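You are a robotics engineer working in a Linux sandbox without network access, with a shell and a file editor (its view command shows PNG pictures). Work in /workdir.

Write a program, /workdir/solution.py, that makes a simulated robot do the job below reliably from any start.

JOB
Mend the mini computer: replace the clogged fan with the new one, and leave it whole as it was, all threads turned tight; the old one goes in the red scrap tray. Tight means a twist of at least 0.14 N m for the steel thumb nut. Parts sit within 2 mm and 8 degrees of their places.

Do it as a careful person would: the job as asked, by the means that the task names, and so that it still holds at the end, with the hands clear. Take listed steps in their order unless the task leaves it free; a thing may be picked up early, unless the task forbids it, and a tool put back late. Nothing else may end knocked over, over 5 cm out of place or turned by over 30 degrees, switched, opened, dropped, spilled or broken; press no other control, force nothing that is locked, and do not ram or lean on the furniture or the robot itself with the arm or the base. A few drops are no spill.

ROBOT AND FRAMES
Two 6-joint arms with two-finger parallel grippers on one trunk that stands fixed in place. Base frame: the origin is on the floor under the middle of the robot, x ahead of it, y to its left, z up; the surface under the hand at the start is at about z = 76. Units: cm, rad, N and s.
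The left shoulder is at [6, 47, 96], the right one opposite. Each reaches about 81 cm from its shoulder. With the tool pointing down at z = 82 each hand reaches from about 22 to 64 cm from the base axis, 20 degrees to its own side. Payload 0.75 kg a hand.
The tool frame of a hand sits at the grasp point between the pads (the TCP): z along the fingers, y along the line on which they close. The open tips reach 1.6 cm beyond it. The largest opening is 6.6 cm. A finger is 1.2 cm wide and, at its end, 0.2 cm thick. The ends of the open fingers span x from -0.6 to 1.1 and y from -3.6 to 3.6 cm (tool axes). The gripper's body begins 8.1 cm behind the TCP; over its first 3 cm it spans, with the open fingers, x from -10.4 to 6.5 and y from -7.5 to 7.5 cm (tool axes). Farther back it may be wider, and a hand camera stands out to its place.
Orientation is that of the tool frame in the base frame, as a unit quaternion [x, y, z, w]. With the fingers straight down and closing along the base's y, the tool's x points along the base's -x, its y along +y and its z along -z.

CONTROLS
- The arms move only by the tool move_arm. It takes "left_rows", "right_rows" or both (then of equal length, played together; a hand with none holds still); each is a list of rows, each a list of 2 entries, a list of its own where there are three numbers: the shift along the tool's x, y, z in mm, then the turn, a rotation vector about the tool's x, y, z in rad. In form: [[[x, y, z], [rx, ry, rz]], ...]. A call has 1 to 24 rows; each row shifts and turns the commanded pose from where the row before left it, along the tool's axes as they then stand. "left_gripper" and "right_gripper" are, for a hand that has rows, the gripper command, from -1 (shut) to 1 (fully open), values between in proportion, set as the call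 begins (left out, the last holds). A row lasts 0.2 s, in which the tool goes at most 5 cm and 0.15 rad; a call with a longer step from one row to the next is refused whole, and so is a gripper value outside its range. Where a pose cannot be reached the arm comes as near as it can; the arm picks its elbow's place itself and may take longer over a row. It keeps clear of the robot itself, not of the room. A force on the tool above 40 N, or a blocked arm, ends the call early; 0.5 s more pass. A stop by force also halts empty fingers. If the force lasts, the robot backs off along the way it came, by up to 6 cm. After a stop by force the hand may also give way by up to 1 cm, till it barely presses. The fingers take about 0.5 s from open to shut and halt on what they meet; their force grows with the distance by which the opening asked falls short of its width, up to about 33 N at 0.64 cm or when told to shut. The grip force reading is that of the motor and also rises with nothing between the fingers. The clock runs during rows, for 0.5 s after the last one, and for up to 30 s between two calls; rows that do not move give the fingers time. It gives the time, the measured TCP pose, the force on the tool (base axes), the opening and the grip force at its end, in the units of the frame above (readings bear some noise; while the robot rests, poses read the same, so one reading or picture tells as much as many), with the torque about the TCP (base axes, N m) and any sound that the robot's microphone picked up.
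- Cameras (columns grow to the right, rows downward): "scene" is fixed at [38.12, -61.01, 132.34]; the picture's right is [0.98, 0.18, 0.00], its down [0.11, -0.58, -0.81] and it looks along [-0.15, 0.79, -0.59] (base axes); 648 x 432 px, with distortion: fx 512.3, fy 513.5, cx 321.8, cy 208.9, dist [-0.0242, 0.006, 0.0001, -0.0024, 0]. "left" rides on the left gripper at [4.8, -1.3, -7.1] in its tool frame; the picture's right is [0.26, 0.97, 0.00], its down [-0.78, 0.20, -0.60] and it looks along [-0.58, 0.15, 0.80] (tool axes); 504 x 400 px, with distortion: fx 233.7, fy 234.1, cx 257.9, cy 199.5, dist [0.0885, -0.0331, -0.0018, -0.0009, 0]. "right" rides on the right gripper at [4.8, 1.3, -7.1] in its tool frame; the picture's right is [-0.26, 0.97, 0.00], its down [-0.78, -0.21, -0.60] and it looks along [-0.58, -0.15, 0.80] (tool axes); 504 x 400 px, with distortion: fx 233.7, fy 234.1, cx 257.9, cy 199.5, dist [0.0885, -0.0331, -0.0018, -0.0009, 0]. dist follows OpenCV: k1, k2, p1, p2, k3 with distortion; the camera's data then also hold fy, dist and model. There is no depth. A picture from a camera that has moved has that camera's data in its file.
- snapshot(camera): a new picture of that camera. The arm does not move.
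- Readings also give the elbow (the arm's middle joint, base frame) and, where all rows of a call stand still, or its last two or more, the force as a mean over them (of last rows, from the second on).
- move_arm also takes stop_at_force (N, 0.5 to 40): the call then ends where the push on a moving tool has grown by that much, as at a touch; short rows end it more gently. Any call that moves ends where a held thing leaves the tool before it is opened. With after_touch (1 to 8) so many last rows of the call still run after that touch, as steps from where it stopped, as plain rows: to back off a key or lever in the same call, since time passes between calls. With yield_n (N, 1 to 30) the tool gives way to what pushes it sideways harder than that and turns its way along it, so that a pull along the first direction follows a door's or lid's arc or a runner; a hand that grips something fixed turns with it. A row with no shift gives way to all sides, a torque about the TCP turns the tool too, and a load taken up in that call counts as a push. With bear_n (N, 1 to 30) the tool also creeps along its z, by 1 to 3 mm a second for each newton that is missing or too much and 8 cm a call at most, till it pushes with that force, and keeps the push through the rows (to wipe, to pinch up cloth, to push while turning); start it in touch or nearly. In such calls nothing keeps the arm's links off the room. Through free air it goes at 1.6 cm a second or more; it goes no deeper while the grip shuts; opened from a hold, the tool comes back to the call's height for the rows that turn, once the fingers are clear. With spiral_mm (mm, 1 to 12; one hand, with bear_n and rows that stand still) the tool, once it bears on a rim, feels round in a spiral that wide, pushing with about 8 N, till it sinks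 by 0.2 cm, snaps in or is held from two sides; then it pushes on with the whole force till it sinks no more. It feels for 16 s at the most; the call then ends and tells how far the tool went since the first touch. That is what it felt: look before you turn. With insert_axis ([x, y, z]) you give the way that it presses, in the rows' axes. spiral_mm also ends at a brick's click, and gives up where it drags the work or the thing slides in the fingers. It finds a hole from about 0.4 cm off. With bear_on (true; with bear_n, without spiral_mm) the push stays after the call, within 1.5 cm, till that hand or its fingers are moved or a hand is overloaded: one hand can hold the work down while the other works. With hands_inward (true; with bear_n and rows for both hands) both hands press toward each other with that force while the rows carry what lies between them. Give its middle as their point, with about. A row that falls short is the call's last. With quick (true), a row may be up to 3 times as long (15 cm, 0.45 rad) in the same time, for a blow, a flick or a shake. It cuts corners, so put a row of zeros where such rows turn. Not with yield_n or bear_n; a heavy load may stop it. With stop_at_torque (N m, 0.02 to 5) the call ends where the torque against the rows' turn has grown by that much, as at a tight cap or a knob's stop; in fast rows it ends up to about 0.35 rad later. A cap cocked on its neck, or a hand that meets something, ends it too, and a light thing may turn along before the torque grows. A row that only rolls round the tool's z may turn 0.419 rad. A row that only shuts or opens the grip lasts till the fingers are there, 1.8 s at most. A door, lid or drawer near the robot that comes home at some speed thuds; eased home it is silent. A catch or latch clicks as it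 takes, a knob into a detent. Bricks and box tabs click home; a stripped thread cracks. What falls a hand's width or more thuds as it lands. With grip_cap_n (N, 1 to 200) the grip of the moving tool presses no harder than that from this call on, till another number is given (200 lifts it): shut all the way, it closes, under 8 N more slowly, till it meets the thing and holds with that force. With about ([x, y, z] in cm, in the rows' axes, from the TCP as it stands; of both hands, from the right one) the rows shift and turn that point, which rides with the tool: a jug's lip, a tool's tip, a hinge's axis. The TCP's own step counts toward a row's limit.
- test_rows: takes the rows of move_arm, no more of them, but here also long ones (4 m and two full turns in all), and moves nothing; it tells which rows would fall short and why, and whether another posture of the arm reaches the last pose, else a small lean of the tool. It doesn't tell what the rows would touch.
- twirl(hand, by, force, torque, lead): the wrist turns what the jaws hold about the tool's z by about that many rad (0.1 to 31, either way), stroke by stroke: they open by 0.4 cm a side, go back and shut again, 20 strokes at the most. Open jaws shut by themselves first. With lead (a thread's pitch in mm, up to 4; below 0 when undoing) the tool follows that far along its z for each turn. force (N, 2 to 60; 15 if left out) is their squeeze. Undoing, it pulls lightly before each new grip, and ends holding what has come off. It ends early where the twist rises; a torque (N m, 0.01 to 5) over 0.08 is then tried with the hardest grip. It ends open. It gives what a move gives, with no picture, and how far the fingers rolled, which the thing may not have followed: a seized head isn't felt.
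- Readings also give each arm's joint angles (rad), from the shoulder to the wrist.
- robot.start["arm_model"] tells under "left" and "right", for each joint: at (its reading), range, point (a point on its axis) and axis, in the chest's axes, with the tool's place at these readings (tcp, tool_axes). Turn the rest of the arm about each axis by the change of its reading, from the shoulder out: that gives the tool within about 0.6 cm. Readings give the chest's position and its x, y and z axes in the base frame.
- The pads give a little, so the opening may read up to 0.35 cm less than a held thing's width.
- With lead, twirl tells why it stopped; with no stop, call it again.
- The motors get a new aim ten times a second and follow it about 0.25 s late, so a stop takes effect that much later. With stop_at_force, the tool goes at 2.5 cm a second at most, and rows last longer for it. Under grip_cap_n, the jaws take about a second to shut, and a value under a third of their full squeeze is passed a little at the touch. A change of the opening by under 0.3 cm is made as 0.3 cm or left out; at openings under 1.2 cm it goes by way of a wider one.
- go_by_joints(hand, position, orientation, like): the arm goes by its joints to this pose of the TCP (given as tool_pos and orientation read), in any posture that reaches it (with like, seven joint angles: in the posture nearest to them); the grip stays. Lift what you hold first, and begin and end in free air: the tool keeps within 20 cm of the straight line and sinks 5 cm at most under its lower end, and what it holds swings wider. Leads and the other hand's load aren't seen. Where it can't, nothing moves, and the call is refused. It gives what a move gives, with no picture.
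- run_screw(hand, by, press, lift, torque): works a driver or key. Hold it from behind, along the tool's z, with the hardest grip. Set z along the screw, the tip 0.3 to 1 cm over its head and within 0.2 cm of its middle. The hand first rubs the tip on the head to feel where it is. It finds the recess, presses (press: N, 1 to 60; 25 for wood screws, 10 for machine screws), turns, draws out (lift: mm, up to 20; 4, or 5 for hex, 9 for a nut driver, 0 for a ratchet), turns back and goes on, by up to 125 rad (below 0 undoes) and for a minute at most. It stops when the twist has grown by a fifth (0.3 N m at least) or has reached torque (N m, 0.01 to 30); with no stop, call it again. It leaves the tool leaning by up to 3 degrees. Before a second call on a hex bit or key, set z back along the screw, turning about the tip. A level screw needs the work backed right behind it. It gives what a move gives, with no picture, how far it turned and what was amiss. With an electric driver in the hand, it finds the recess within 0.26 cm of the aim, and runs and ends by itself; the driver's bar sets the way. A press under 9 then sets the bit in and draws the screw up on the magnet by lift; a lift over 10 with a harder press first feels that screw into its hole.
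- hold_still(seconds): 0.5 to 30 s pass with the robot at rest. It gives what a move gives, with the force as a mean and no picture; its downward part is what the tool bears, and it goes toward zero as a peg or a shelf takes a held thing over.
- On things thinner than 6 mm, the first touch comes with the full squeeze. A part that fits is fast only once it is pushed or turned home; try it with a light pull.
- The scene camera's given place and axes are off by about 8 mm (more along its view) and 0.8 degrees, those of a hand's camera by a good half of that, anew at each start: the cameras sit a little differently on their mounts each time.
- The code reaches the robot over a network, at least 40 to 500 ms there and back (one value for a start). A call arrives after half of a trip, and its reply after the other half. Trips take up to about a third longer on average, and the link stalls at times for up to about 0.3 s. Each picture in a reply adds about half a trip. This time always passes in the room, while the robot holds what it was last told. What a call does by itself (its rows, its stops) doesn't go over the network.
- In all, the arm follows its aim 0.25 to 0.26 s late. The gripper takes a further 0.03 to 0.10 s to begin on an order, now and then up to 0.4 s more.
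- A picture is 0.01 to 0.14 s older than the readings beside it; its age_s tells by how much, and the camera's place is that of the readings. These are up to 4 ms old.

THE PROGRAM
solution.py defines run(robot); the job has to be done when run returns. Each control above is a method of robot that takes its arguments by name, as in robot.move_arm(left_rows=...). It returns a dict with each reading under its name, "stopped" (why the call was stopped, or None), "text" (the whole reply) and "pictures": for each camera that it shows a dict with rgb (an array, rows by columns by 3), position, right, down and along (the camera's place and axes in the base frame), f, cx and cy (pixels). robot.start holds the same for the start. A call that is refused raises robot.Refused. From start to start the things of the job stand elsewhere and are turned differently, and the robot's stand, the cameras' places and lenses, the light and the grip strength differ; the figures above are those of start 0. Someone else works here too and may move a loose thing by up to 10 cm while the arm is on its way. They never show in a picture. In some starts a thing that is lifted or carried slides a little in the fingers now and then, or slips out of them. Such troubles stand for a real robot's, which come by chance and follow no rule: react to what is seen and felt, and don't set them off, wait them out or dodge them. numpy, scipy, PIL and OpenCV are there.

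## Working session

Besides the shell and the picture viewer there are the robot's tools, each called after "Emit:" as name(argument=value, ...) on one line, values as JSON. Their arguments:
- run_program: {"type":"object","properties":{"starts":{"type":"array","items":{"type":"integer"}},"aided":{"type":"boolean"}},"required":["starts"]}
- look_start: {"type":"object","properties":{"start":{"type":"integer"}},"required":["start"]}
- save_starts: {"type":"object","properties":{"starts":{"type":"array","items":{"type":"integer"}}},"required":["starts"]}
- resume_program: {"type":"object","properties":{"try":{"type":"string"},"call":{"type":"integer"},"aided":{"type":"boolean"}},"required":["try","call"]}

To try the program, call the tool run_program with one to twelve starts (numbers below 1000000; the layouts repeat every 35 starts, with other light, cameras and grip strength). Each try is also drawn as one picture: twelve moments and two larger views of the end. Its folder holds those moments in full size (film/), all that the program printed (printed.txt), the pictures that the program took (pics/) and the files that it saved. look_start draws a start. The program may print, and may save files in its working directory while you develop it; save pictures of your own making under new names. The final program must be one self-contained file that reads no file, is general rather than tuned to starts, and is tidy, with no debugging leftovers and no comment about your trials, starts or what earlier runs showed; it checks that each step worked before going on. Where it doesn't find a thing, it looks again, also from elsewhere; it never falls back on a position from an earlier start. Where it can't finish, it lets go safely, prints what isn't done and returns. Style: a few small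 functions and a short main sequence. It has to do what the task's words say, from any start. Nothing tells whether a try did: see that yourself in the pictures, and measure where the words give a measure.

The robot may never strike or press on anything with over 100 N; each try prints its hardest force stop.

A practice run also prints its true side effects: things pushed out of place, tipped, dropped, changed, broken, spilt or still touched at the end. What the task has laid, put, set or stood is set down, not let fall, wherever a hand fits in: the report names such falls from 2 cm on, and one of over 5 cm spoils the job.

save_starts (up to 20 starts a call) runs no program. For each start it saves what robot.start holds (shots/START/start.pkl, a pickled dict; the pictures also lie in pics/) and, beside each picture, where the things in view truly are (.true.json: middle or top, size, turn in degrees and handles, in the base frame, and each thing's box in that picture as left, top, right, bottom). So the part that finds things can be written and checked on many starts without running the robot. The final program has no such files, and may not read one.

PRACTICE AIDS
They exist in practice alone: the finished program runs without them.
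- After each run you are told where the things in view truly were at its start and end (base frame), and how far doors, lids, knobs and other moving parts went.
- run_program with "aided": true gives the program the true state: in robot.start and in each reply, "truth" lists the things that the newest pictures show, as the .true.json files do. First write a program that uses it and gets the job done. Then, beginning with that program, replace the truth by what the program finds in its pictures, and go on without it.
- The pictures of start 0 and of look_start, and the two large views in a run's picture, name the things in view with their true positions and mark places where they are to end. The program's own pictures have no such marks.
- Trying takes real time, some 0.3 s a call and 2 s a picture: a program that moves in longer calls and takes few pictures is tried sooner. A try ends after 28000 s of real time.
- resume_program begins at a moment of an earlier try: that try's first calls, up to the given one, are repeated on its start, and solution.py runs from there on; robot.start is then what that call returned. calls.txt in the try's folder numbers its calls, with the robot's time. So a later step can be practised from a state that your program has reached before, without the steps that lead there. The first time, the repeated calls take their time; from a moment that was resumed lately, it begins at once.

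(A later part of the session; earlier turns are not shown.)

```bash
cd /workdir/dev; cat src/e_hand.py src/f_table.py; cat wrap.py
```

```text
class Hand(Arm):
    """An arm with its camera, and what it holds."""

    def __init__(self, robot, side):
        super().__init__(robot, side)
        s = self.sign
        self.mount = from_axes([4.8, -1.27 * s, -7.06], [.2562 * s, .9666, 0], [-.7758, .2055 * s, -.5966], [-.5767, .1532 * s, .8025])
        self.bias_doubt, self.looked_at = np.diag(BIAS_DOUBT ** 2), self.angles
        self.load, self.in_hand, self.partner, self.mount_score = None, None, None, 0

    def snapshot(self):
        """A picture that belongs to the last readings: it is taken again if the arm has crept since."""
        for _ in range(4):
            shot = self.note(self.robot.snapshot(camera=self.side))["pictures"][self.side]
            if norm(apply(self.forward(self.angles), [4.8, -1.27 * self.sign, -7.06]) - shot["position"]) < .25:
                break
            self.note(self.robot.hold_still(seconds=.5))
        picture = Picture(shot)
        picture.camera = self.pose @ self.mount
        return picture

    def calibrate(self):
        """Find how the camera sits on the hand, from the outline of the fingers. The best match so far is kept."""
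        mount, doubt, least = self.mount, np.diag([.25, .25, .45, .005, .005, .005]), 1
        for opening, guesses, reach in ((6.6, (-3, -1, 1, 3), 12), (2.2, (0,), 5)):
            self.grip(opening)
            picture, edges = self.snapshot(), finger_edges(self.opening)
            score, x, left = max((picture.fit(edges, lambda x: inv(mount @ frame(*np.split(doubt @ x, 2))), [*guess, 0, 0, 0], reach)
                                  for guess in itertools.product(guesses, repeat=3)), key=lambda fit: fit[0])
            mount, doubt, least = mount @ frame(*np.split(doubt @ x, 2)), doubt @ np.linalg.cholesky(left), min(least, score)
        if least > max(self.mount_score, .6):
            self.mount, self.mount_score = mount, least

    def view(self, hide_load=True):
        picture = self.snapshot()
        picture.hidden[300:] = 1
        for sign in (-1, 1):
            pixels = picture.project(apply(inv(self.mount), finger_outline(self.opening, sign, 5.5, 0)))
            picture.cover(np.vstack([pixels, pixels[0] + [300 * sign, 0], pixels[0] + [300 * sign, 500], pixels[-1] + [0, 300]]))
        picture.hide(self.partner.pose, [[x * wide, y * wide, z] for z, wide in ((1.6, .8), (-5, 2.8)) for x in (-1, 1) for y in (-1, 1)])
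        if self.load and hide_load:
            picture.hide(self.pose @ self.in_hand, self.load.corners())
        return picture

    def look(self, thing, zones=(), hidden=()):
        """Find a thing at its place or in some zones (middle, height, span), leaving out boxes (pose, corners) of others.
        That corrects its place and the joints' bias. Tells whether it was seen."""
        picture = self.view()
        for pose, corners in hidden:
            picture.hide(pose, corners)
        known = np.r_[thing.place, thing.lie]
        guesses = [known] + [np.r_[place, thing.lie] for place in
                             picture.scan(thing.edges, thing.lie[0], thing.place, (1.3, 1.3, min(.2, thing.period)), 3)]
        for middle, height, span in zones:
            guesses += [np.r_[place, height, 0, 0] for place in
                        picture.scan(thing.edges, height, np.r_[middle[:2], thing.place[2]], (span, span, thing.period / 2))]
        travel = (np.abs(self.angles - self.looked_at) * [1, 1, 1, 1, 1, .05]).max()
        loose = 1e-4 + thing.fallen * (1 if zones else .4)
        doubt = np.diag(np.r_[np.zeros(6), 1, 1, .1 if thing.period else 1e-4, loose * np.array([.5, .15, .15])] ** 2)
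        doubt[:6, :6] = self.bias_doubt + np.eye(6) * (.003 + .02 * travel) ** 2
        spread, fits = np.linalg.cholesky(doubt), []
        for guess, reach in itertools.product(guesses, (4, 9)):
            def state(x, guess=guess):
                return np.split(np.r_[self.bias, guess] + spread @ x, [6, 9])

            def pose_for(x):
                bias, place, lie = state(x)
                return inv(self.forward(self.angles + bias) @ self.mount) @ on_table(place, *lie)

            score, x, left = picture.fit(thing.edges, pose_for, np.zeros(12), reach)
            fits.append((score - .004 * x @ x - .12 * (norm(guess - known) > 3 or thing.fallen), *state(x), left))
        score, bias, place, lie, left = max(fits, key=lambda fit: fit[0])
        if score > .42:
            self.bias, thing.place, thing.lie, self.looked_at = bias, place, lie, self.angles
            self.bias_doubt = (spread @ left @ spread.T)[:6, :6]
        return score > .42

    def check_load(self):
        """Measure how the held thing sits in the fingers, where it may have slid and swung. Gives its pose."""
        picture, known, spread, best = self.view(hide_load=False), self.in_hand, np.array([.25, .03, .25, .01, .08, .01]), .35
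        if abs(self.opening - self.load.size[1] + .12) > .45:
            raise Trouble(f"the {self.load.name} is not in the hand")

        def in_hand(x):
            return frame(known[:3, 3] * [1, 0, 1] + (spread * x)[:3], (spread * x)[3:]) @ frame(turn=turn_of(known))

        for lean, down, along in itertools.product((0, -1.5, 1.5), (0, 1, 2, -1, 3), (0, -1, 1, -2, 2)):
            guess = np.array([along, 0, down, 0, lean, 0])
            score, x, _ = picture.fit(self.load.edges, lambda x: inv(self.mount) @ in_hand(guess + x), np.zeros(6))
            score -= .003 * norm(guess + x) ** 2 + .06 * guess.any()
            if score > best:
                best, self.in_hand = score, in_hand(guess + x)
            if best > .72:
                break
        return self.pose @ self.in_hand

    def left_behind(self, case, point, rise):
        """Whether a point of the case has stayed down while the hand rose from it."""
        picture, spread, fits = self.view(), np.array([.3, .3, .3, .05, .05, .04]), []
        for hung in (frame(), frame([0, 0, rise]), frame([0, 0, .56 * rise], [0, -rise * point[0] / 52, 0])):
            def pose(x, hung=hung):
                return case.pose @ hung @ frame(*np.split(spread * x, 2))

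            score, x, _ = picture.fit(case.edges, lambda x: inv(picture.camera) @ pose(x), np.zeros(6), 6)
            fits.append((score - .004 * x @ x, apply(pose(x), point)[2] - TABLE - point[2]))
        score, risen = max(fits)
        return score > .4 and risen < rise / 2


class Top:
    """A map of where the table top is bare."""

    CELL, CORNER = .25, np.array([18, -48])

    def __init__(self):
        self.cells = np.dstack([*(np.indices((220, 384)) * self.CELL + self.CORNER[:, None, None]), np.full((220, 384), TABLE)])
        self.bare = np.zeros((220, 384), bool)

    def survey(self, picture, reach, things):
        """Enter what a picture shows within reach of its camera, leaving out what these things hide."""
        for thing in things:
            picture.hide(thing.pose, thing.corners())
        points = apply(inv(picture.camera), self.cells)
        pixels = picture.project(points)
        red, _, blue = picture.image.transpose(2, 0, 1)
        level = picture.image.mean(2) + .01
        step = cv2.morphologyEx(np.log(level), cv2.MORPH_GRADIENT, np.ones((3, 3)))
        wooden = (blue < 1.12 * level) & (red < 1.2 * level) | (picture.shot["rgb"][..., 0] > 245)
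        plain = (wooden & (level > .22) & (step < .14)).astype(np.uint8)
        plain = picture.read(cv2.erode(plain, np.ones((3, 3))), pixels) > 0
        seen = (picture.read(picture.hidden, pixels) == 0) & (points[..., 2] > 1) & (norm(points, axis=2) < reach)
        seen = cv2.erode(seen.astype(np.uint8), np.ones((3, 3))) > 0
        self.bare[seen] = plain[seen]

    def greyness(self, picture, things):
        """By how much each cell of the bare top is greyer than all round it, as a stray nut makes it."""
        for thing in things:
            picture.hide(thing.pose, thing.corners())
        points = apply(inv(picture.camera), self.cells + [0, 0, 1.4])
        pixels = picture.project(points)
        red, _, blue = picture.image.transpose(2, 0, 1)
        grey = cv2.GaussianBlur(picture.read((blue - red) / (picture.image.mean(2) + .1) * (1 - picture.hidden), pixels), (0, 0), 1)
        around = cv2.dilate(grey, cv2.circle(np.zeros((15, 15), np.uint8), (7, 7), 7, 1))
        bare = cv2.morphologyEx(self.bare.astype(np.uint8), cv2.MORPH_CLOSE, np.ones((13, 13)))
        return (grey - around) * bare * (picture.read(picture.hidden, pixels) == 0) * (points[..., 2] > 1) * (norm(points, axis=2) < 34)

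    def distance(self, thing):
        return thing.distance(self.cells + [0, 0, thing.lie[0]])

    def clear(self, thing, margin=1.2):
        self.bare |= self.distance(thing) < margin

    def room(self, points, things, lifted):
        """How far points are from anything or the top's edge, counting these things in and the lifted one out."""
        bare = self.bare | (lifted.place is not None and self.distance(lifted) < 1.2)
        beside = np.zeros_like(bare)
        for thing in things:
            bare &= self.distance(thing) > .1
            beside |= self.distance(thing) < 4
        parts = cv2.connectedComponents(np.pad(bare[1:-1, 1:-1], 1).astype(np.uint8), connectivity=4)[1]
        top = parts == np.bincount(parts[beside & (parts > 0)], minlength=2)[1:].argmax() + 1
        room = cv2.distanceTransform(top.astype(np.uint8), cv2.DIST_L2, 5) * self.CELL
        return Picture.read(room, (points[..., 1::-1] - self.CORNER[::-1]) / self.CELL)


"""Dev harness: logging, truth errors, checkpoints."""
import sys,pickle,os,time,functools,traceback
sys.path.insert(0,'/workdir/dev')
import sol
from sol import *
from dbg import draw
G=dict(n=0,t=0,truth=[],depth=0,looks=[],reply=None)
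LOG=None
def log(*a):
    print('%4d %6.1f '%(G['n'],G['t'])+'  '*G['depth']+' '.join(str(np.round(x,2)) if isinstance(x,(np.ndarray,float)) else str(x) for x in a),file=LOG,flush=True)
class Proxy:
    def __init__(s,r): s.r=r;s.start=r.start;s.Refused=r.Refused
    def __getattr__(s,name):
        f=getattr(s.r,name)
        def g(**k):
            G['n']+=1
            try: r=f(**k)
            except s.Refused as e: log('REFUSED',name,e);raise
            if name=='hold_still': log('hold',k)
            G['t']=r.get('t',G['t']) or G['t']
            if 'truth' in r and name=='snapshot': G['truth']=r['truth']
            if name!='snapshot': G['reply']=r
            h=[l for l in r['text'].split('\n') if 'heard' in l]
            if h or r['stopped']: log('!!',name,h,r['stopped'],[k for k in r if 'heard' in k or 'sound' in k])
            return r
        return g
NAMES={'case':'mini computer case','lid':'vented lid','nut':'steel thumb nut','old fan':'clogged fan','new fan':'new fan','tray':'red scrap tray'}
def tr(thing,pose):
    t=[x for x in G['truth'] if x['name']==NAMES[thing.name] and 'centre' in x]
    if not t: return None
    t=min(t,key=lambda x:norm(np.array(x['centre'][:2])-pose[:2,3]))
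    return t
def err(thing,pose):
    t=tr(thing,pose)
    if not t: return ''
    d=pose[:3,3]-[*t['centre'][:2],t['foot_top_z'][0]]
    return 'err %s %.1f tilt %s'%(np.round(d,2),np.degrees(wrap(place_of(pose)[2]-np.radians(t['yaw']),thing.period or 1e-9)),t['tilt'])
last={}
def keep(cls,name):
    f=getattr(cls,name)
    def g(*a,**k):
        last[name]=r=f(*a,**k);return r
    setattr(cls,name,g)
def save_pic(p,M,T,text):
    os.makedirs('v',exist_ok=True)
    cv2.imwrite('v/%04d.jpg'%G['n'],draw(p,M,T,2,text='%d %s'%(G['n'],text)),[1,85])
    G['looks'].append((G['n'],text,{k:v for k,v in p.shot.items() if k!='rgb'},p.camera,T,G['truth']))
def score_of(p,M,T):
    px,n,way,w,seen=p.find_edges(M,T,1.5)
    return w@np.exp(-.5*(way/.7)**2)/max(seen.sum(),.4*p.faces(M,inv(T)[:3,3]).sum()+1),seen.sum()
def nm(x):
    return x.side if isinstance(x,Hand) else x.name if isinstance(x,Thing) else x if isinstance(x,(int,float,str)) else np.round(x[:3,3],2) if isinstance(x,np.ndarray) and x.shape==(4,4) else np.round(x,2) if isinstance(x,np.ndarray) and x.size<4 else ''
def trace(owner,name,after=None):
    f=getattr(owner,name)
    @functools.wraps(f)
    def g(*a,**k):
        if not after: log(name,*[nm(x) for x in a])
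        G['depth']+=1
        try: r=f(*a,**k)
        finally: G['depth']-=1
        if after: after(r,*a,**k)
        return r
    setattr(owner,name,g)
def after_look(r,hand,thing,*a,**k):
    p=last['view'];T=inv(hand.pose@hand.mount)@thing.pose;s,n=score_of(p,thing.edges,T)
    log('look',hand.side,thing.name,bool(r),'s %.2f n %d'%(s,n),thing.place,thing.lie if thing.fallen else '',err(thing,thing.pose),'tool',(inv(thing.pose)@hand.pose)[:3,3])
    save_pic(p,thing.edges,T,'%s %.2f'%(thing.name,s))
def after_load(r,hand,*a,**k):
    p=last['view'];T=inv(hand.mount)@hand.in_hand;s,n=score_of(p,hand.load.edges,T)
    log('load',hand.side,hand.load.name,'s %.2f n %d'%(s,n),hand.in_hand[:3,3],'at',r[:3,3],'tilt %.1f'%np.degrees(np.arccos(min(1,r[2,2]))),err(hand.load,r))
    save_pic(p,hand.load.edges,T,'held %s %.2f'%(hand.load.name,s))
def force(h): r=G['reply'];return r[h.side+'_ft_force'][2]
def install():
    keep(Hand,'view')
    def record(name):
        f=getattr(Hand,name)
        def g(h,*a,**k):
            import copy
            r,h.robot=h.robot,None;h.partner.robot=None;st=copy.deepcopy((h,a));h.robot=h.partner.robot=r
            out=f(h,*a,**k);st[0].angles=h.angles.copy();G.setdefault('calls',[]).append((G['n'],name,*st));return out
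        setattr(Hand,name,g)
    record('look');record('check_load');record('left_behind')
    trace(Hand,'left_behind',lambda r,*a:log('left_behind',r,a[-1]))
    trace(Hand,'look',after_look);trace(Hand,'check_load',after_load)
    trace(Hand,'calibrate',lambda r,h:log('calibrate',h.side,h.mount_score,h.mount[:3,3]))
    trace(Arm,'press',lambda r,h,f:log('press',h.side,f,'F',force(h),'z %.2f'%h.pose[2,3]))
    trace(Arm,'grip',lambda r,h,f:log('grip',h.side,f,h.opening))
    trace(Arm,'roll',lambda r,h,f,*a,**k:log('roll',h.side,float(f),r,'tw %.3f'%G['reply'][h.side+'_wrist_torque'][2],'F',force(h),'q6 %.2f'%h.angles[5],'z %.2f'%h.pose[2,3]))
    for owner,names in ((Bench,'rest find approach take set_down park pass_on release spot'),(sol,'turn_nut lift_from_case shift_case bring_case_near take_upright right_nut drag_free lift_free check_lid recover find_nut let_go tidy_up plan_pull pull_old_fan put_on_nut')):
        for n in names.split():
            if hasattr(owner,n): trace(owner,n)
    trace(sol,'examine_nut',lambda r,b,h,n:log('examine',bool(r),'tip %.2f'%n.tip,n.place,n.lie,err(n,n.pose),G.pop('post','')))
    fp=sol.fit_posture
    def fp2(p,n,tip,yaw):
        r=fp(p,n,tip,yaw);d=G.setdefault('pd',{});d.setdefault((tip,yaw),[]).append(r[0])
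        if len(d)==38 and len(d[tip,yaw])==3: G['post']=np.array([max(np.mean(v) for k,v in d.items() if k[0]==t) for t in (0,.8,PI/2,PI)]);del G['pd']
        return r
    sol.fit_posture=fp2
    go,send=Arm.go,Arm.send
    def go2(h,goal,step=2.5,touching=False):
        rec=dict(side=h.side,n=G['n'],start=h.angles.copy(),was=h.wanted.copy(),aim0=h.aim.copy(),slack=h.slack.copy(),touching=touching,load=h.load and h.load.name,step=step)
        try: go(h,goal,step,touching)
        finally: rec.update(end=h.angles.copy(),wanted=h.wanted.copy(),aims=last.get('aims'),J=h.chain(h.angles)[1]);G.setdefault('gos',[]).append(rec)
    rows=Arm.rows
    def rows2(h,aims): last['aims']=np.array(aims);return rows(h,aims)
    Arm.go,Arm.rows=go2,rows2
    f=sol.attempt
    def attempt(bench,step,*a):
        G['step']=G.get('step',-1)+1
        if G['step']<G.get('skip',0): return True
        if G['step']>=G.get('until',99): raise SystemExit
        robot=bench.robot;bench.robot=None
        for h in bench.hands:h.robot=None
        os.makedirs('ck',exist_ok=True);pickle.dump((bench,G['n']),open('ck/%d.pkl'%G['step'],'wb'))
        bench.robot=robot
        for h in bench.hands:h.robot=robot
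        log('=== STEP',G['step'],step.__name__);G.setdefault('marks',[]).append('%d:%d'%(G['step'],G['n']))
        return f(bench,step,*a)
    sol.attempt=attempt
    def pr(*a):
        print(G['n'],*a);log('PRINT',*a);e=sys.exc_info()[1]
        if e is not None and not isinstance(e,Trouble): print('CRASH',traceback.format_exc(limit=-3));log(traceback.format_exc())
    sol.print=pr
def main(robot,resume=None,until=99,fix=None):
    global LOG
    LOG=open('log.txt','w');install();robot=Proxy(robot);G['until']=until;t0=time.process_time()
    if resume:
        bench,G['n']=pickle.load(open('/workdir/runs/%s/ck/%d.pkl'%resume,'rb'));G['skip']=resume[1]
        bench.robot=robot
        for h in bench.hands:h.robot=robot
        if fix: fix(bench)
        sol.Bench.__new__=lambda cls,*a:bench;sol.Bench.__init__=lambda *a:None
    try: sol.run(robot)
    except SystemExit: pass
    except Exception: traceback.print_exc(limit=-4,file=sys.stdout);log(traceback.format_exc())
    finally:
        pickle.dump(G['looks'],open('looks.pkl','wb'));pickle.dump(G.get('gos'),open('gos.pkl','wb'));pickle.dump(G.get('calls'),open('calls.pkl','wb'))
        print('calls',G['n'],'t',G['t'],'cpu %.0f'%(time.process_time()-t0),' '.join(G.get('marks',[])))
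def renew(bench):
    """Give a bench of an older checkpoint the present models."""
    new=object.__new__(sol.Bench);BENCH_INIT(new,bench.robot)
    edges={len(getattr(sol,k)):getattr(sol,k) for k in 'SHUT_CASE WALLS CLOGGED_CASE EMPTY_CASE CASE_ENDS'.split()}
    for k in 'case lid old_fan new_fan tray'.split():
        a,b=getattr(bench,k),getattr(new,k);b.place,b.lie,b.fallen=a.place,a.lie,a.fallen
        if k=='case': b.edges=edges[len(a.edges)]
        setattr(bench,k,b)
    for a,b in zip(bench.nuts,new.nuts): b.place,b.lie,b.fallen,b.undone=a.place,a.lie,a.fallen,(bench.undone[a] if hasattr(bench,'undone') else a.undone)
    bench.nuts=new.nuts
BENCH_INIT=sol.Bench.__init__
```

```bash
cd /workdir/dev; for s in 0 16 18 25 27 28 29 30 31 32 33 34; do echo "== $s"; cat /workdir/runs/052_start$s/printed.txt | cut -c1-110 | head -14; grep -A3 "roll.*1\.25" /workdir/runs/052_start$s/log.txt | grep "look" | head -2 | sed 's/  */ /g' | cut -c1-150; done
```

```text
== 0
323 take off lid: the case came up with the lid
calls 733 t 1459.2 cpu 80 0:0 1:55 2:175 3:301 4:350 5:419 6:451 7:489 8:604 9:713 10:732
 318 627.8 look left case False s 0.01 n 60 [44.39 13.18 2.07] err [ 1.09 -0.42 -0. ] -1.2 tilt 0 tool [0.48 0.23 7.47]
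== 16
332 take off lid: the case came up with the lid
358 take off lid: the case came up with the lid
377 take off lid: stopped in row 8 (left hand): the held thing left the tool; the commanded pose is now the me
405 take off lid: the case came up with the lid
437 take off lid: the case came up with the lid
465 take off lid: the case came up with the lid
491 take off lid: the case came up with the lid
491 Not done: take off lid, scrap old fan, fit new fan, put on lid, screw on nut, screw on nut, put case back
calls 498 t 730.4 cpu 72 0:0 1:63 2:193 3:312 4:491 5:497
 327 485.5 look left case False s 0.11 n 39 [41.74 7.71 -0.59] err [0.54 0.41 0. ] 1.2 tilt 0 tool [0.32 0.04 7.59]
 353 522.5 look left case False s 0.05 n 40 [41.64 7.74 -0.59] err [0.34 0.44 0. ] 1.2 tilt 0 tool [0.33 0. 7.49]
== 18
339 take off lid: the case came up with the lid
351 take off lid: the case is out of sight
359 take off lid: the case is out of sight
367 take off lid: the case is out of sight
375 take off lid: the case is out of sight
383 take off lid: the case is out of sight
391 take off lid: the case is out of sight
391 Not done: take off lid, scrap old fan, fit new fan, put on lid, screw on nut, screw on nut, put case back
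calls 395 t 621.9 cpu 52 0:0 1:51 2:181 3:315 4:391 5:394
 334 522.0 look left case False s 0.11 n 55 [44.76 13.58 1.92] err [0.56 0.48 0. ] -1.0 tilt 0 tool [ 0.34 -0.05 7.53]
== 25
310 take off lid: the case came up with the lid
447 put on lid: the lid lies where no hand gets at it
calls 770 t 1156.2 cpu 89 0:0 1:55 2:183 3:287 4:340 5:391 6:444 7:525 8:642 9:748 10:769
 305 461.9 look left case False s 0.09 n 52 [41.74 7.85 -0.57] err [-0.26 -0.25 0. ] -1.7 tilt 0 tool [ 0.18 -0.1 7.6 ]
 494 740.1 look left case True s 0.70 n 55 [41.91 8.11 -0.57] err [ 0.11 0.21 -0. ] -1.5 tilt 0 tool [-0.4 0.17 6.53]
== 27
414 fit new fan: there is no room for the new fan
431 fit new fan: there is no room for the new fan
450 fit new fan: there is no room for the new fan
463 fit new fan: there is no room for the new fan
463 fit new fan: there is no room for the new fan
463 fit new fan: there is no room for the new fan
463 fit new fan: there is no room for the new fan
463 Not done: fit new fan, put on lid, screw on nut, screw on nut, put case back
463 tidy up: there is no room for the new fan
463 tidy up: there is no room for the new fan
463 tidy up: there is no room for the new fan
463 tidy up: there is no room for the new fan
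463 tidy up: there is no room for the new fan
463 tidy up: there is no room for the new fan
 291 465.9 look left case True s 0.44 n 67 [42.08 12.1 1.52] err [-0.32 -0.1 -0. ] -2.2 tilt 0 tool [-0.54 -0.09 7.63]
== 28
294 take off lid: the case came up with the lid
317 take off lid: the case came up with the lid
454 screw on nut: the nut is out of sight
calls 708 t 1084.8 cpu 79 0:0 1:47 2:172 3:277 4:341 5:384 6:415 7:449 8:574 9:686 10:707
 289 452.3 look right case False s 0.07 n 58 [ 41.78 -10.6 0.57] err [ 0.08 -0.2 0. ] -0.2 tilt 0 tool [ 0.32 -0.08 7.42]
 312 487.2 look right case False s 0.19 n 60 [ 41.66 -10.6 0.57] err [ 0.06 -0.2 0. ] -0.2 tilt 0 tool [ 0.35 -0.06 7.68]
== 29
331 take off lid: the case came up with the lid
547 put on lid: stopped in row 5 (left hand): the held thing left the tool; the commanded pose is now the meas
calls 861 t 1348.2 cpu 100 0:0 1:47 2:179 3:313 4:354 5:429 6:513 7:609 8:733 9:839 10:860
 326 497.7 look left case False s 0.08 n 63 [44.07 12.23 -1.03] err [ 0.07 -0.37 -0. ] -1.2 tilt 0 tool [0.49 0.16 7.57]
== 30
286 take off lid: the case came up with the lid
309 take off lid: the case came up with the lid
332 take off lid: the case came up with the lid
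354 take off lid: the case came up with the lid
376 take off lid: the case came up with the lid
399 take off lid: the case came up with the lid
422 take off lid: the case came up with the lid
422 Not done: take off lid, scrap old fan, fit new fan, put on lid, screw on nut, screw on nut, put case back
calls 429 t 729.6 cpu 62 0:0 1:47 2:163 3:269 4:422 5:428
 281 467.2 look left case False s 0.15 n 57 [39.15 11.62 0.7 ] err [-0.55 -0.18 -0. ] -4.0 tilt 0 tool [-0.45 0.11 7.56]
 304 507.2 look left case False s 0.20 n 55 [39.17 11.53 0.7 ] err [-0.53 -0.27 -0. ] -4.2 tilt 0 tool [-0.36 -0.07 7.61]
== 31
619 take off lid: the case came up with the lid
calls 1645 t 1871.8 cpu 91 0:0 1:103 2:344 3:595 4:670 5:796 6:959 7:1058 8:1277 9:1601 10:1644
 614 713.2 look left case False s 0.07 n 59 [42.11 11.21 -0.81] err [ 0.71 -0.19 0. ] -0.1 tilt 0 tool [ 0.43 -0.04 7.62]
== 32
162 take off nut: there is no room for the nut
311 take off lid: the case came up with the lid
340 take off lid: the case came up with the lid
475 fit new fan: there is no room for the new fan
870 put case back: the case is not back in its place
886 put case back: the case is not back in its place
909 put case back: the case is not back in its place
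926 put case back: the case is not back in its place
941 put case back: the case is not back in its place
956 put case back: the case is not back in its place
971 put case back: the case is not back in its place
971 Not done: put case back
calls 972 t 1780.7 cpu 114 0:0 1:47 2:175 3:285 4:366 5:444 6:525 7:575 8:719 9:846 10:971 11:971
 306 583.8 look left case False s 0.06 n 55 [37.55 6.27 -0.84] err [-0.05 -0.13 -0. ] 1.8 tilt 0 tool [ 0.42 -0.19 7.65]
 335 634.6 look left case False s 0.19 n 52 [37.53 6.31 -0.84] err [ 0.03 -0.19 -0. ] 1.6 tilt 0 tool [0.5 0.02 7.55]
== 33
285 take off lid: the case came up with the lid
calls 732 t 1339.1 cpu 76 0:0 1:51 2:163 3:267 4:316 5:386 6:427 7:466 8:580 9:730 10:730
 63 119.3 look left case True s 0.68 n 266 [43.12 11.14 -0.95] err [-0.38 0.34 -0. ] 0.4 tilt 0 tool [ 4.89 -0.05 5.17]
 280 530.7 look left case False s 0.11 n 64 [43.22 11.94 -0.69] err [-0.18 0.44 0. ] 0.5 tilt 0 tool [ 0.2 -0.08 7.46]
== 34
288 take off lid: stopped in row 5 (left hand): the held thing left the tool; the commanded pose is now the me
calls 719 t 1322.2 cpu 82 0:0 1:47 2:162 3:274 4:316 5:387 6:424 7:463 8:577 9:696 10:718
 287 534.1 look left case False s 0.10 n 58 [40.59 7.59 2.7 ] err [ 0.29 -0.01 -0. ] 0.9 tilt 0 tool [ 0.45 -0.07 7.57]
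```

```bash
cd /workdir/dev; cat src/b_models.py; cat pv.py
```

```text
# ---------------------------------------------------------------- edge models
# A row is a point, its tangent (the inside lies to the left), the contrast from outside to inside
# (weights of red, green, blue and of brightness either way) and the direction from which the edge shows.

DARK, LIGHT, ANY = (-.33, -.33, -.33, 0), (.33, .33, .33, 0), (0, 0, 0, 1)
GREY, RED, BLACK, HOLE = (-.7, 0, .7, .7), (1, -.6, -.4, 0), (.3, -1.4, .5, 0), (.4, -.33, -1, .5)
FRONT, BACK = 1, -1


def line(start, end, contrast, side=0, spacing=.3):
    start, way = np.array(start, float), np.subtract(end, start)
    count, tangent = max(1, round(norm(way) / spacing)), way / norm(way)
    return np.array([[*(start + way * (i + 1) / (count + 1)), *tangent, *contrast, *(side * np.cross(tangent, [0, 0, 1]))]
                     for i in range(count)])


def outline(corners, z, *look, **spacing):
    return np.vstack([line([*a, z], [*b, z], *look, **spacing) for a, b in zip(corners, np.roll(corners, -1, 0))])


def box(half_x, half_y, z, *look, **spacing):
    return outline([(-half_x, -half_y), (half_x, -half_y), (half_x, half_y), (-half_x, half_y)], z, *look, **spacing)


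def ring(radius, z, contrast, side=0, count=20):
    return np.array([[radius * cos, radius * sin, z, -sin, cos, 0, *contrast, side * cos, side * sin, 0]
                     for angle in np.arange(count) * 2 * PI / count for cos, sin in [(np.cos(angle), np.sin(angle))]])


def moved(edges, pose):
    return np.c_[apply(pose, edges[:, :3]), edges[:, 3:6] @ pose[:3, :3].T, edges[:, 6:10], edges[:, 10:] @ pose[:3, :3].T]


STUD, STUD_TOP, RIM, LID_TOP, SEAT = 4.8, 4.3, 2.5, 3.3, 1.4
GUIDE = np.vstack([line([2.2, 2.25, 1.7], [-2.2, 2.25, 1.7], LIGHT, FRONT, .2), line([-2, 2.11, 1.7], [2, 2.11, 1.7], LIGHT, BACK, .2)])
LID_FACE = np.vstack([box(6.1, 2.9, .8, GREY, BACK), box(6.1, 2.9, .8, ANY, FRONT)]
                     + [moved(box(.105, 1.9, .8, DARK, spacing=.5), frame([x, 0, 0])) for x in np.arange(-3.5, 4) * .604])
LID = np.vstack([LID_FACE, box(6.1, 2.9, 0, GREY, FRONT)])
SHUT_CASE = np.vstack([moved(LID_FACE, frame([0, 0, RIM])), box(6.1, 2.9, 0, GREY, FRONT)])
WALLS = np.vstack([box(6.1, 2.9, RIM, GREY, BACK), box(6.1, 2.9, 0, GREY, FRONT), box(5.83, 2.65, RIM, DARK, BACK), box(5.83, 2.65, RIM, ANY, FRONT)])
NEW_FAN = np.vstack([box(2, 2, 1, BLACK, BACK), box(2, 2, 0, BLACK, FRONT), ring(.66, 1.02, LIGHT)])
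OLD_FACE = np.vstack([box(2, 2, 1, ANY, FRONT), ring(1.87, 1, DARK), ring(.81, .96, LIGHT)])
OLD_FAN = np.vstack([OLD_FACE, box(2, 2, 1, GREY, BACK), box(2, 2, 0, GREY, FRONT)])
CLOGGED_CASE = np.vstack([WALLS, moved(np.vstack([OLD_FACE, box(2, 2, 1, ANY, BACK)]), frame([0, 0, SEAT]))])
EMPTY_CASE = np.vstack([WALLS, GUIDE, moved(GUIDE, frame(turn=[0, 0, PI]))])
CASE_ENDS = WALLS[np.abs(WALLS[:, 0]) > 3.5]
NUT = np.vstack([ring(1.05, 1.3, GREY, BACK, 32), ring(1.05, 1.3, ANY, FRONT, 32), ring(1.05, .45, ANY, FRONT, 32), ring(.265, 1.3, ANY, 0, 10)])
NUT_RIMS = np.vstack([ring(1.05, 1.3, GREY, 0, 63), ring(1.05, .45, GREY, 0, 63), ring(.62, 0, GREY, 0, 37),
                      ring(.265, 1.3, HOLE, 0, 32), ring(.34, 0, HOLE, 0, 41)])
NUT_SIDES = np.vstack([line([0, side * radius, middle + side * half], [0, side * radius, middle - side * half], GREY, 0, .1)
                       for side in (1, -1) for radius, middle, half in ((1.05, .875, -.425), (.62, .225, -.225))])
POSTS = np.array([[end * STUD, 0, z] for end in (1, -1) for z in np.arange(1, STUD_TOP, .3)])
TRAY = np.vstack([box(4.25, 5, 2.2, RED, BACK, spacing=.5), box(4.1, 4.85, 0, RED, FRONT, spacing=.5)])


def resting(tip):
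    """The pose of a nut that rests on the table, tipped about y: leaning, on its side or upside down."""
    sin, cos = np.sin(tip), np.cos(tip)
    return frame([0, 0, max(1.05 * sin + .425 * abs(cos), .62 * sin + .875 * cos)], [0, tip, 0]) @ frame([0, 0, -.875])


def nut_outline(tip, pose, camera):
    """The edges of a tipped nut that show to a camera, evenly spread in its view."""
    way = apply(inv(pose @ resting(tip)), camera[:3, 3]) - [0, 0, .875]
    way /= norm(way)
    edges = np.vstack([NUT_RIMS, moved(NUT_SIDES, frame(turn=[0, 0, np.arctan2(way[1], way[0])]))])
    edges[:len(NUT_RIMS), 3:6] *= 1 if way[2] > 0 else -1
    x, y, z = (edges[:, None, :3] + np.arange(.1, 2.5, .1)[:, None] * way).T
    edges = edges[~np.any((np.hypot(x, y) < np.where(z > .45, 1.04, .61)) & (np.abs(z - .65) < .645), 0)]
    return moved(edges[np.diff(np.cumsum(norm(np.cross(edges[:, 3:6], way), axis=1)) // 1.5, prepend=0) > 0], resting(tip))


def finger_outline(opening, sign, length=3.2, corner=.15):
    """Corners of a finger as its hand's camera sees it, in the tool frame."""
    front, back = np.array([.874, .218, 1.6]), np.array([-.106, 0, 1.6])
    front_way, back_way = np.array([.201, .43, -1]), np.array([-.362, .1, -1])
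    corners = np.array([front + length * front_way, front + corner * front_way, [.77, 0, 1.6], [0, 0, 1.6],
                        back + corner * back_way, back + length * back_way])
    return (corners + [0, opening / 2, 0]) * [1, sign, 1]


def finger_edges(opening):
    return np.vstack([line(corners[i], corners[i + 1], DARK if sign > 0 else LIGHT, spacing=.2)
                      for sign in (-1, 1) for corners in [finger_outline(opening, sign)] for i in (0, 2, 4)])


def grasp(tip_height, yaw, tilt=0.0, along=.38):
    """The tool's pose in a thing's frame, with the fingertips round its middle."""
    return frame([0, 0, tip_height + .5 * abs(np.sin(tilt))], [0, 0, yaw]) @ frame(turn=[0, PI + tilt, 0]) @ frame([-along, 0, -1.6])


class Thing:
    """Its lie is its height above the table and its lean about its x and y. One that has fallen may lie anyhow.
    Of a nut, tip and undone tell how far it is tipped over and unscrewed."""

    def __init__(self, name, edges, size, period, tip_height=.16, tilts=(0,), along=.38, seat=None):
        self.name, self.edges, self.size, self.period, self.seat = name, edges, np.array(size), period, seat
        self.tip = self.undone = 0.0
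        yaws, length = np.arange(0, 6.2, period or PI / 4), (size[0] - size[1]) / 2
        self.grasps = [grasp(tip_height, yaw, tilt, along) for tilt in tilts for yaw in yaws]
        self.spare_grasps = [frame([end * length, 0, 0]) @ grasp(tip_height, yaw, tilt, along)
                             for end in (0, 1, -1) for tilt in (0, .3, -.3) for yaw in yaws]
        self.lay(None)

    def lay(self, place, height=0.0, fallen=False):
        self.place, self.lie, self.fallen = place, np.array([height, 0, 0]), fallen

    @property
    def pose(self):
        return on_table(self.place, *self.lie)

    def corners(self):
        return np.array(list(itertools.product((-.5, .5), (-.5, .5), (0, 1)))) * self.size

    def distance(self, points):
        """From points to the thing's box."""
        local = apply(inv(self.pose), points) - [0, 0, self.size[2] / 2]
        return norm(np.maximum(np.abs(local) - self.size / 2, 0), axis=-1)


"""pv.py scale cols [crop=l,t,r,b] run:n ...  raw or annotated pictures"""
from dbg import *
sc=float(sys.argv[1]);ims=[];run=None;crop=(0,0,1008,640)
for a in sys.argv[3:]:
    if a.startswith('crop='): crop=tuple(map(int,a[5:].split(',')));continue
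    if ':' in a: run,a=a.split(':')
    n=min(index(run)[1],key=lambda k:abs(k-int(a)));f='%s/v/%04d.jpg'%(index(run)[0],n)
    im=cv2.imread(f) if os.path.exists(f) else cv2.resize(shot(run,n)['rgb'][...,::-1],(1008,800 if shot(run,n)['rgb'].shape[0]==400 else 672))
    im=cv2.resize(im[crop[1]:crop[3],crop[0]:crop[2]],None,fx=sc,fy=sc,interpolation=cv2.INTER_AREA);cv2.putText(im,str(n),(4,im.shape[0]-6),0,.5,(0,255,255),1);ims.append(im)
sheet(ims,int(sys.argv[2]))
```

```bash
cd /workdir/dev; python pv.py .5 3 052_start0:318 052_start16:327 052_start25:305 052_start25:494 052_start27:291 052_start30:281
```

```text
(no output)
```

View /workdir/dev/o.png

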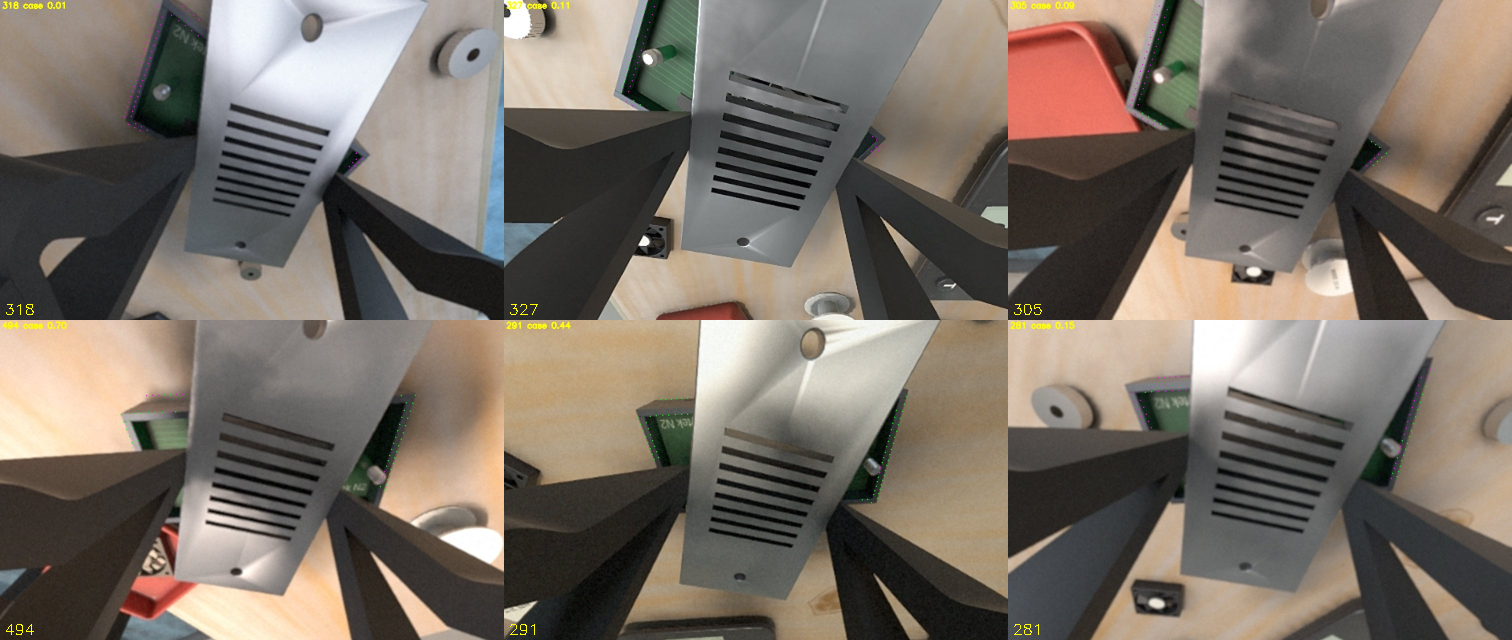

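```bash
cd /workdir/dev; cat dbg.py; grep -l calls.pkl *.py; cat t17.py | head -40; cat src/c_picture.py
```

```text
import sys,time,json,pickle,os;sys.path.insert(0,'/workdir/dev')
from sol import *
np.set_printoptions(precision=2,suppress=True,linewidth=200)
def draw(p,M=None,T=None,sc=2,gam=.8,crop=None,text=''):
    im=cv2.resize((255*(p.shot['rgb'][...,::-1]/255)**gam).astype(np.uint8),None,fx=sc,fy=sc,interpolation=cv2.INTER_CUBIC)
    if M is not None:
        px,n,way,w,seen=p.find_edges(M,T,1.5)
        for u,a,b,c in zip(px,way,w,seen):
            if c: cv2.circle(im,tuple(np.round((u+.5)*sc-.5).astype(int).tolist()),1,(0,255,0) if b>.4 and abs(a)<.8 else (255,0,255),-1)
        if crop:
            c=np.round(p.project(T[:3,3])*sc).astype(int);k=int(crop*sc);im=cv2.copyMakeBorder(im,k,k,k,k,0);c=np.clip(c,0,np.array(im.shape[1::-1])-2*k);im=im[c[1]:c[1]+2*k,c[0]:c[0]+2*k].copy()
    cv2.putText(im,text,(4,16),0,.55,(0,255,255),2)
    return im
def sheet(ims,cols):
    ims=list(ims)
    while len(ims)%cols: ims.append(0*ims[0])
    cv2.imwrite('/workdir/dev/o.png',np.vstack([np.hstack(ims[i:i+cols]) for i in range(0,len(ims),cols)]))
def start(s): return pickle.load(open(f'/workdir/shots/{s}/start.pkl','rb'))
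def true(s,cam,n):
    t=[x for x in json.load(open(f'/workdir/shots/{s}/pics/000_{cam}.true.json'))['things'] if x['name']==n and 'centre' in x]
    return t and t[0]
SD=np.array([1,1,1.5,.06,.06,.1])
def fit6(p,M,T0,reach=5,SD=SD):
    f=lambda x:T0@frame((SD*x)[:3],(SD*x)[3:]);sc,x,_=p.fit(M,f,np.zeros(6),reach);return sc,f(x)

import glob,functools
@functools.lru_cache(None)
def index(run):
    d=glob.glob('/workdir/runs/'+run)[0]
    ns=[int(l.split()[0]) for l in open(d+'/calls.txt') if 'snapshot' in l]
    fs=sorted((f for f in glob.glob(d+'/pics/*.png') if not os.path.basename(f).startswith('000')),key=lambda f:int(os.path.basename(f).split('_')[0]))
    return d,dict(zip(ns[::-1],fs[::-1]))
def shot(run,n):
    f=index(run)[1][n];j=json.load(open(f[:-4]+'.json'));j['rgb']=cv2.imread(f)[...,::-1];return j
def looks(run): return pickle.load(open(index(run)[0]+'/looks.pkl','rb'))
def ck(run,k): return pickle.load(open(index(run)[0]+'/ck/%d.pkl'%k,'rb'))[0]
def mapim(b,marks=(),sc=2):
    im=cv2.cvtColor((b.top.bare*160+40).astype(np.uint8),cv2.COLOR_GRAY2BGR)
    for t in b.others(): im[b.top.distance(t)<.1]=(0,140,255)
    for h in b.hands: im[np.abs(norm(b.top.cells[...,:2]-h.shoulder,axis=2)-58)<.15]=(255,0,0)
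    for m in marks: im[tuple(((np.array(m[:2])-b.top.CORNER)/.25).astype(int))]=(0,0,255)
    return cv2.resize(im[::-1,::-1],None,fx=sc,fy=sc,interpolation=cv2.INTER_NEAREST)
t2.py
t3.py
t4.py
wrap.py
import pickle,sys,glob,numpy as np
for r in sorted(glob.glob('/workdir/runs/%s_start*'%sys.argv[1])):
    L=pickle.load(open(r+'/looks.pkl','rb'))
    for n,text,shot,cam,T,truth in L[::-1]:
        c=[x for x in truth if x['name']=='mini computer case'];nu=[x for x in truth if x['name']=='steel thumb nut']
        if c and len(nu)==2:
            print(r.split('/')[-1],n,[((x['yaw']-c[0]['yaw']+180)%360-180,x['centre'][2]) for x in nu]);break
# ---------------------------------------------------------------- pictures

class Picture:
    """A picture, scaled so that the wooden top reads about (1, 1, 1), and the matching of edge models in it."""

    def __init__(self, shot):
        self.shot = shot
        rgb = cv2.GaussianBlur(shot["rgb"].astype(np.float32), (0, 0), .7)
        red, green, blue = rgb.reshape(-1, 3).T
        wood = (red > 1.1 * blue) & (red < 1.4 * green) & (green > .97 * blue) & (green > 50)
        self.image = rgb / (np.median(rgb.reshape(-1, 3)[wood], 0) if wood.sum() > 500 else np.float32([170, 150, 130]))
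        self.hidden = np.pad(np.zeros(np.subtract(rgb.shape[:2], 6), np.uint8), 3, constant_values=1)
        self.camera = from_axes(shot["position"], shot["right"], shot["down"], shot["along"])

    def project(self, points):
        """Pixels of points that are given in the camera's frame."""
        k1, k2, p1, p2, k3 = map(float, self.shot["dist"])
        depth = np.maximum(points[..., 2], .5)
        x, y = np.clip(points[..., 0] / depth, -1.6, 1.6), np.clip(points[..., 1] / depth, -1.6, 1.6)
        r = x * x + y * y
        gain = 1 + r * (k1 + r * (k2 + r * k3)) + 2 * (p1 * y + p2 * x)
        return np.stack([self.shot["f"] * (x * gain + p2 * r) + self.shot["cx"],
                         self.shot["fy"] * (y * gain + p1 * r) + self.shot["cy"]], -1)

    @staticmethod
    def read(image, pixels):
        return cv2.remap(image, pixels.astype(np.float32), None, cv2.INTER_LINEAR, borderMode=cv2.BORDER_REPLICATE)

    def cover(self, pixels):
        """Leave out the hull of these pixels."""
        hull = cv2.convexHull(np.round(pixels).astype(np.int32))
        cv2.fillConvexPoly(self.hidden, hull, 1)
        cv2.polylines(self.hidden, [hull], True, 1, 8)

    def hide(self, pose, corners):
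        points = apply(inv(self.camera) @ pose, corners)
        if points[:, 2].min() > 2:
            self.cover(self.project(points))

    @staticmethod
    def response(edges, change):
        """How well colour changes (..., edge, rgb) agree with the contrast expected at the edges."""
        weights = edges[:, 6:10].astype(np.float32)
        return np.einsum("...ec,ec->...e", change, weights[:, :3]) + weights[:, 3] * np.abs(change @ np.full(3, 1 / 3, np.float32))

    @staticmethod
    def faces(edges, eyes):
        """Which edges show to cameras at these points of the model's frame."""
        return eyes @ edges[:, 10:].T >= (edges[:, :3] * edges[:, 10:]).sum(1)

    def contrast(self, edges, places, height, width):
        """For many places at once: how well the colours to both sides of the model's edges suit it."""
        view = inv(self.camera)
        cos, sin, zero = np.cos(places[:, 2]), np.sin(places[:, 2]), 0 * places[:, 2]
        turns = view[:3, :3] @ np.array([[cos, -sin, zero], [sin, cos, zero], [zero, zero, zero + 1]]).transpose(2, 0, 1)
        origins = apply(view, np.c_[places[:, :2], zero + TABLE + height])
        outward = width * np.cross(edges[:, 3:6], [0, 0, 1])
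        inner, outer = (self.project(np.float32(points) @ np.float32(turns).transpose(0, 2, 1) + np.float32(origins[:, None]))
                        for points in (edges[:, :3] - outward, edges[:, :3] + outward))
        facing = self.faces(edges, -np.einsum("nij,ni->nj", turns, origins))
        seen = facing & (self.read(self.hidden, inner) + self.read(self.hidden, outer) == 0)
        response = self.response(edges, self.read(self.image, inner) - self.read(self.image, outer))
        return (seen * response / (np.abs(response) + .12)).sum(1) / np.maximum(seen.sum(1), .6 * facing.sum(1) + 1)

    def scan(self, edges, height, middle, span, keep=4):
        """The likeliest distinct places within span (x, y, yaw) of middle, searched from coarse to fine."""
        radius = norm(edges[:, :2], axis=1).max()
        unit = np.array([1, 1, 1 / radius])
        width = min(.6, radius / 4)
        places = middle + np.array(list(itertools.product(*[width * u * np.arange(-(s // (width * u)), s // (width * u) + 1)
                                                            for s, u in zip(span, unit)])))
        for level in range(3):
            some = edges[::max(1, len(edges) // (50 << level))]
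            scores = np.concatenate([self.contrast(some, part, height, width) for part in np.array_split(places, len(places) // 4000 + 1)])
            places, width = places[np.argsort(-scores)], width / 2
            if level < 2:
                around = np.array(list(itertools.product(*[(-1, 0, 1) if s else (0,) for s in span]))) * width * unit
                places = np.unique((places[:150, None] + around).reshape(-1, 3).round(4), axis=0)
        best = []
        while len(places) and len(best) < keep:
            best.append(places[0])
            places = places[norm((places - places[0]) / unit, axis=1) > .45]
        return best

    def find_edges(self, edges, pose, reach):
        """For each edge of a model at a pose (camera frame): its pixel, its normal, the way to the nearest
        suitable edge in the picture, the weight of that find, and whether the edge is in view."""
        pixels = self.project(apply(pose, edges[:, :3]))
        along = self.project(apply(pose, edges[:, :3] + .01 * edges[:, 3:6])) - pixels
        along /= norm(along, axis=1)[:, None] + 1e-12
        normals = along[:, ::-1] * [-1, 1]
        offsets = np.arange(-reach - 1.5, reach + 1.6, .5)
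        profile = sum(self.read(self.image, pixels + k * along + offsets[:, None, None] * normals) for k in (-1, 0, 1)) / 3
        slope = np.maximum(self.response(edges, profile[:-2] - profile[2:]), 0)
        peaks = (slope[1:-1] >= slope[:-2]) & (slope[1:-1] > slope[2:])
        offsets, each = offsets[2:-2], np.arange(len(edges))
        best = np.argmax(peaks * np.sqrt(slope[1:-1]) * np.exp(-.5 * (offsets / (.7 * reach + .5)) ** 2)[:, None], 0)
        before, top, after = (slope[best + k, each] for k in range(3))
        ways = offsets[best] + .25 * np.clip((before - after) / np.minimum(before - 2 * top + after, -1e-9), -1, 1)
        seen = self.faces(edges, inv(pose)[:3, 3]) & (self.read(self.hidden, pixels[None])[0] == 0)
        return pixels, normals, ways, seen * peaks[best, each] * top ** 2 / (top ** 2 + .02 ** 2), seen

    def fit(self, edges, pose_for, start, reach=5):
        """Fit pose_for(x) to the picture, x being of unit variance beforehand. Gives the score, x and its covariance."""
        x, identity = np.array(start, float), np.eye(len(start))
        for reach in np.geomspace(reach, 1.5, 7):
            pose = pose_for(x)
            pixels, normals, ways, weights, seen = self.find_edges(edges, pose, reach)
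            slopes = np.array([((self.project(apply(pose_for(x + 1e-4 * unit), edges[:, :3])) - pixels) * normals).sum(1) * 1e4
                               for unit in identity])
            change = 0 * x
            for _ in range(4):
                trust = weights / (1 + ((ways - change @ slopes) / (.3 * reach)) ** 2) ** 2 / 1.5 ** 2
                information = (slopes * trust) @ slopes.T + identity
                change = np.linalg.solve(information, slopes @ (trust * ways) - x)
            x += change
        hits = weights @ np.exp(-.5 * ((ways - change @ slopes) / .7) ** 2)
        return hits / max(seen.sum(), .4 * self.faces(edges, inv(pose)[:3, 3]).sum() + 1), x, inv(information)
```

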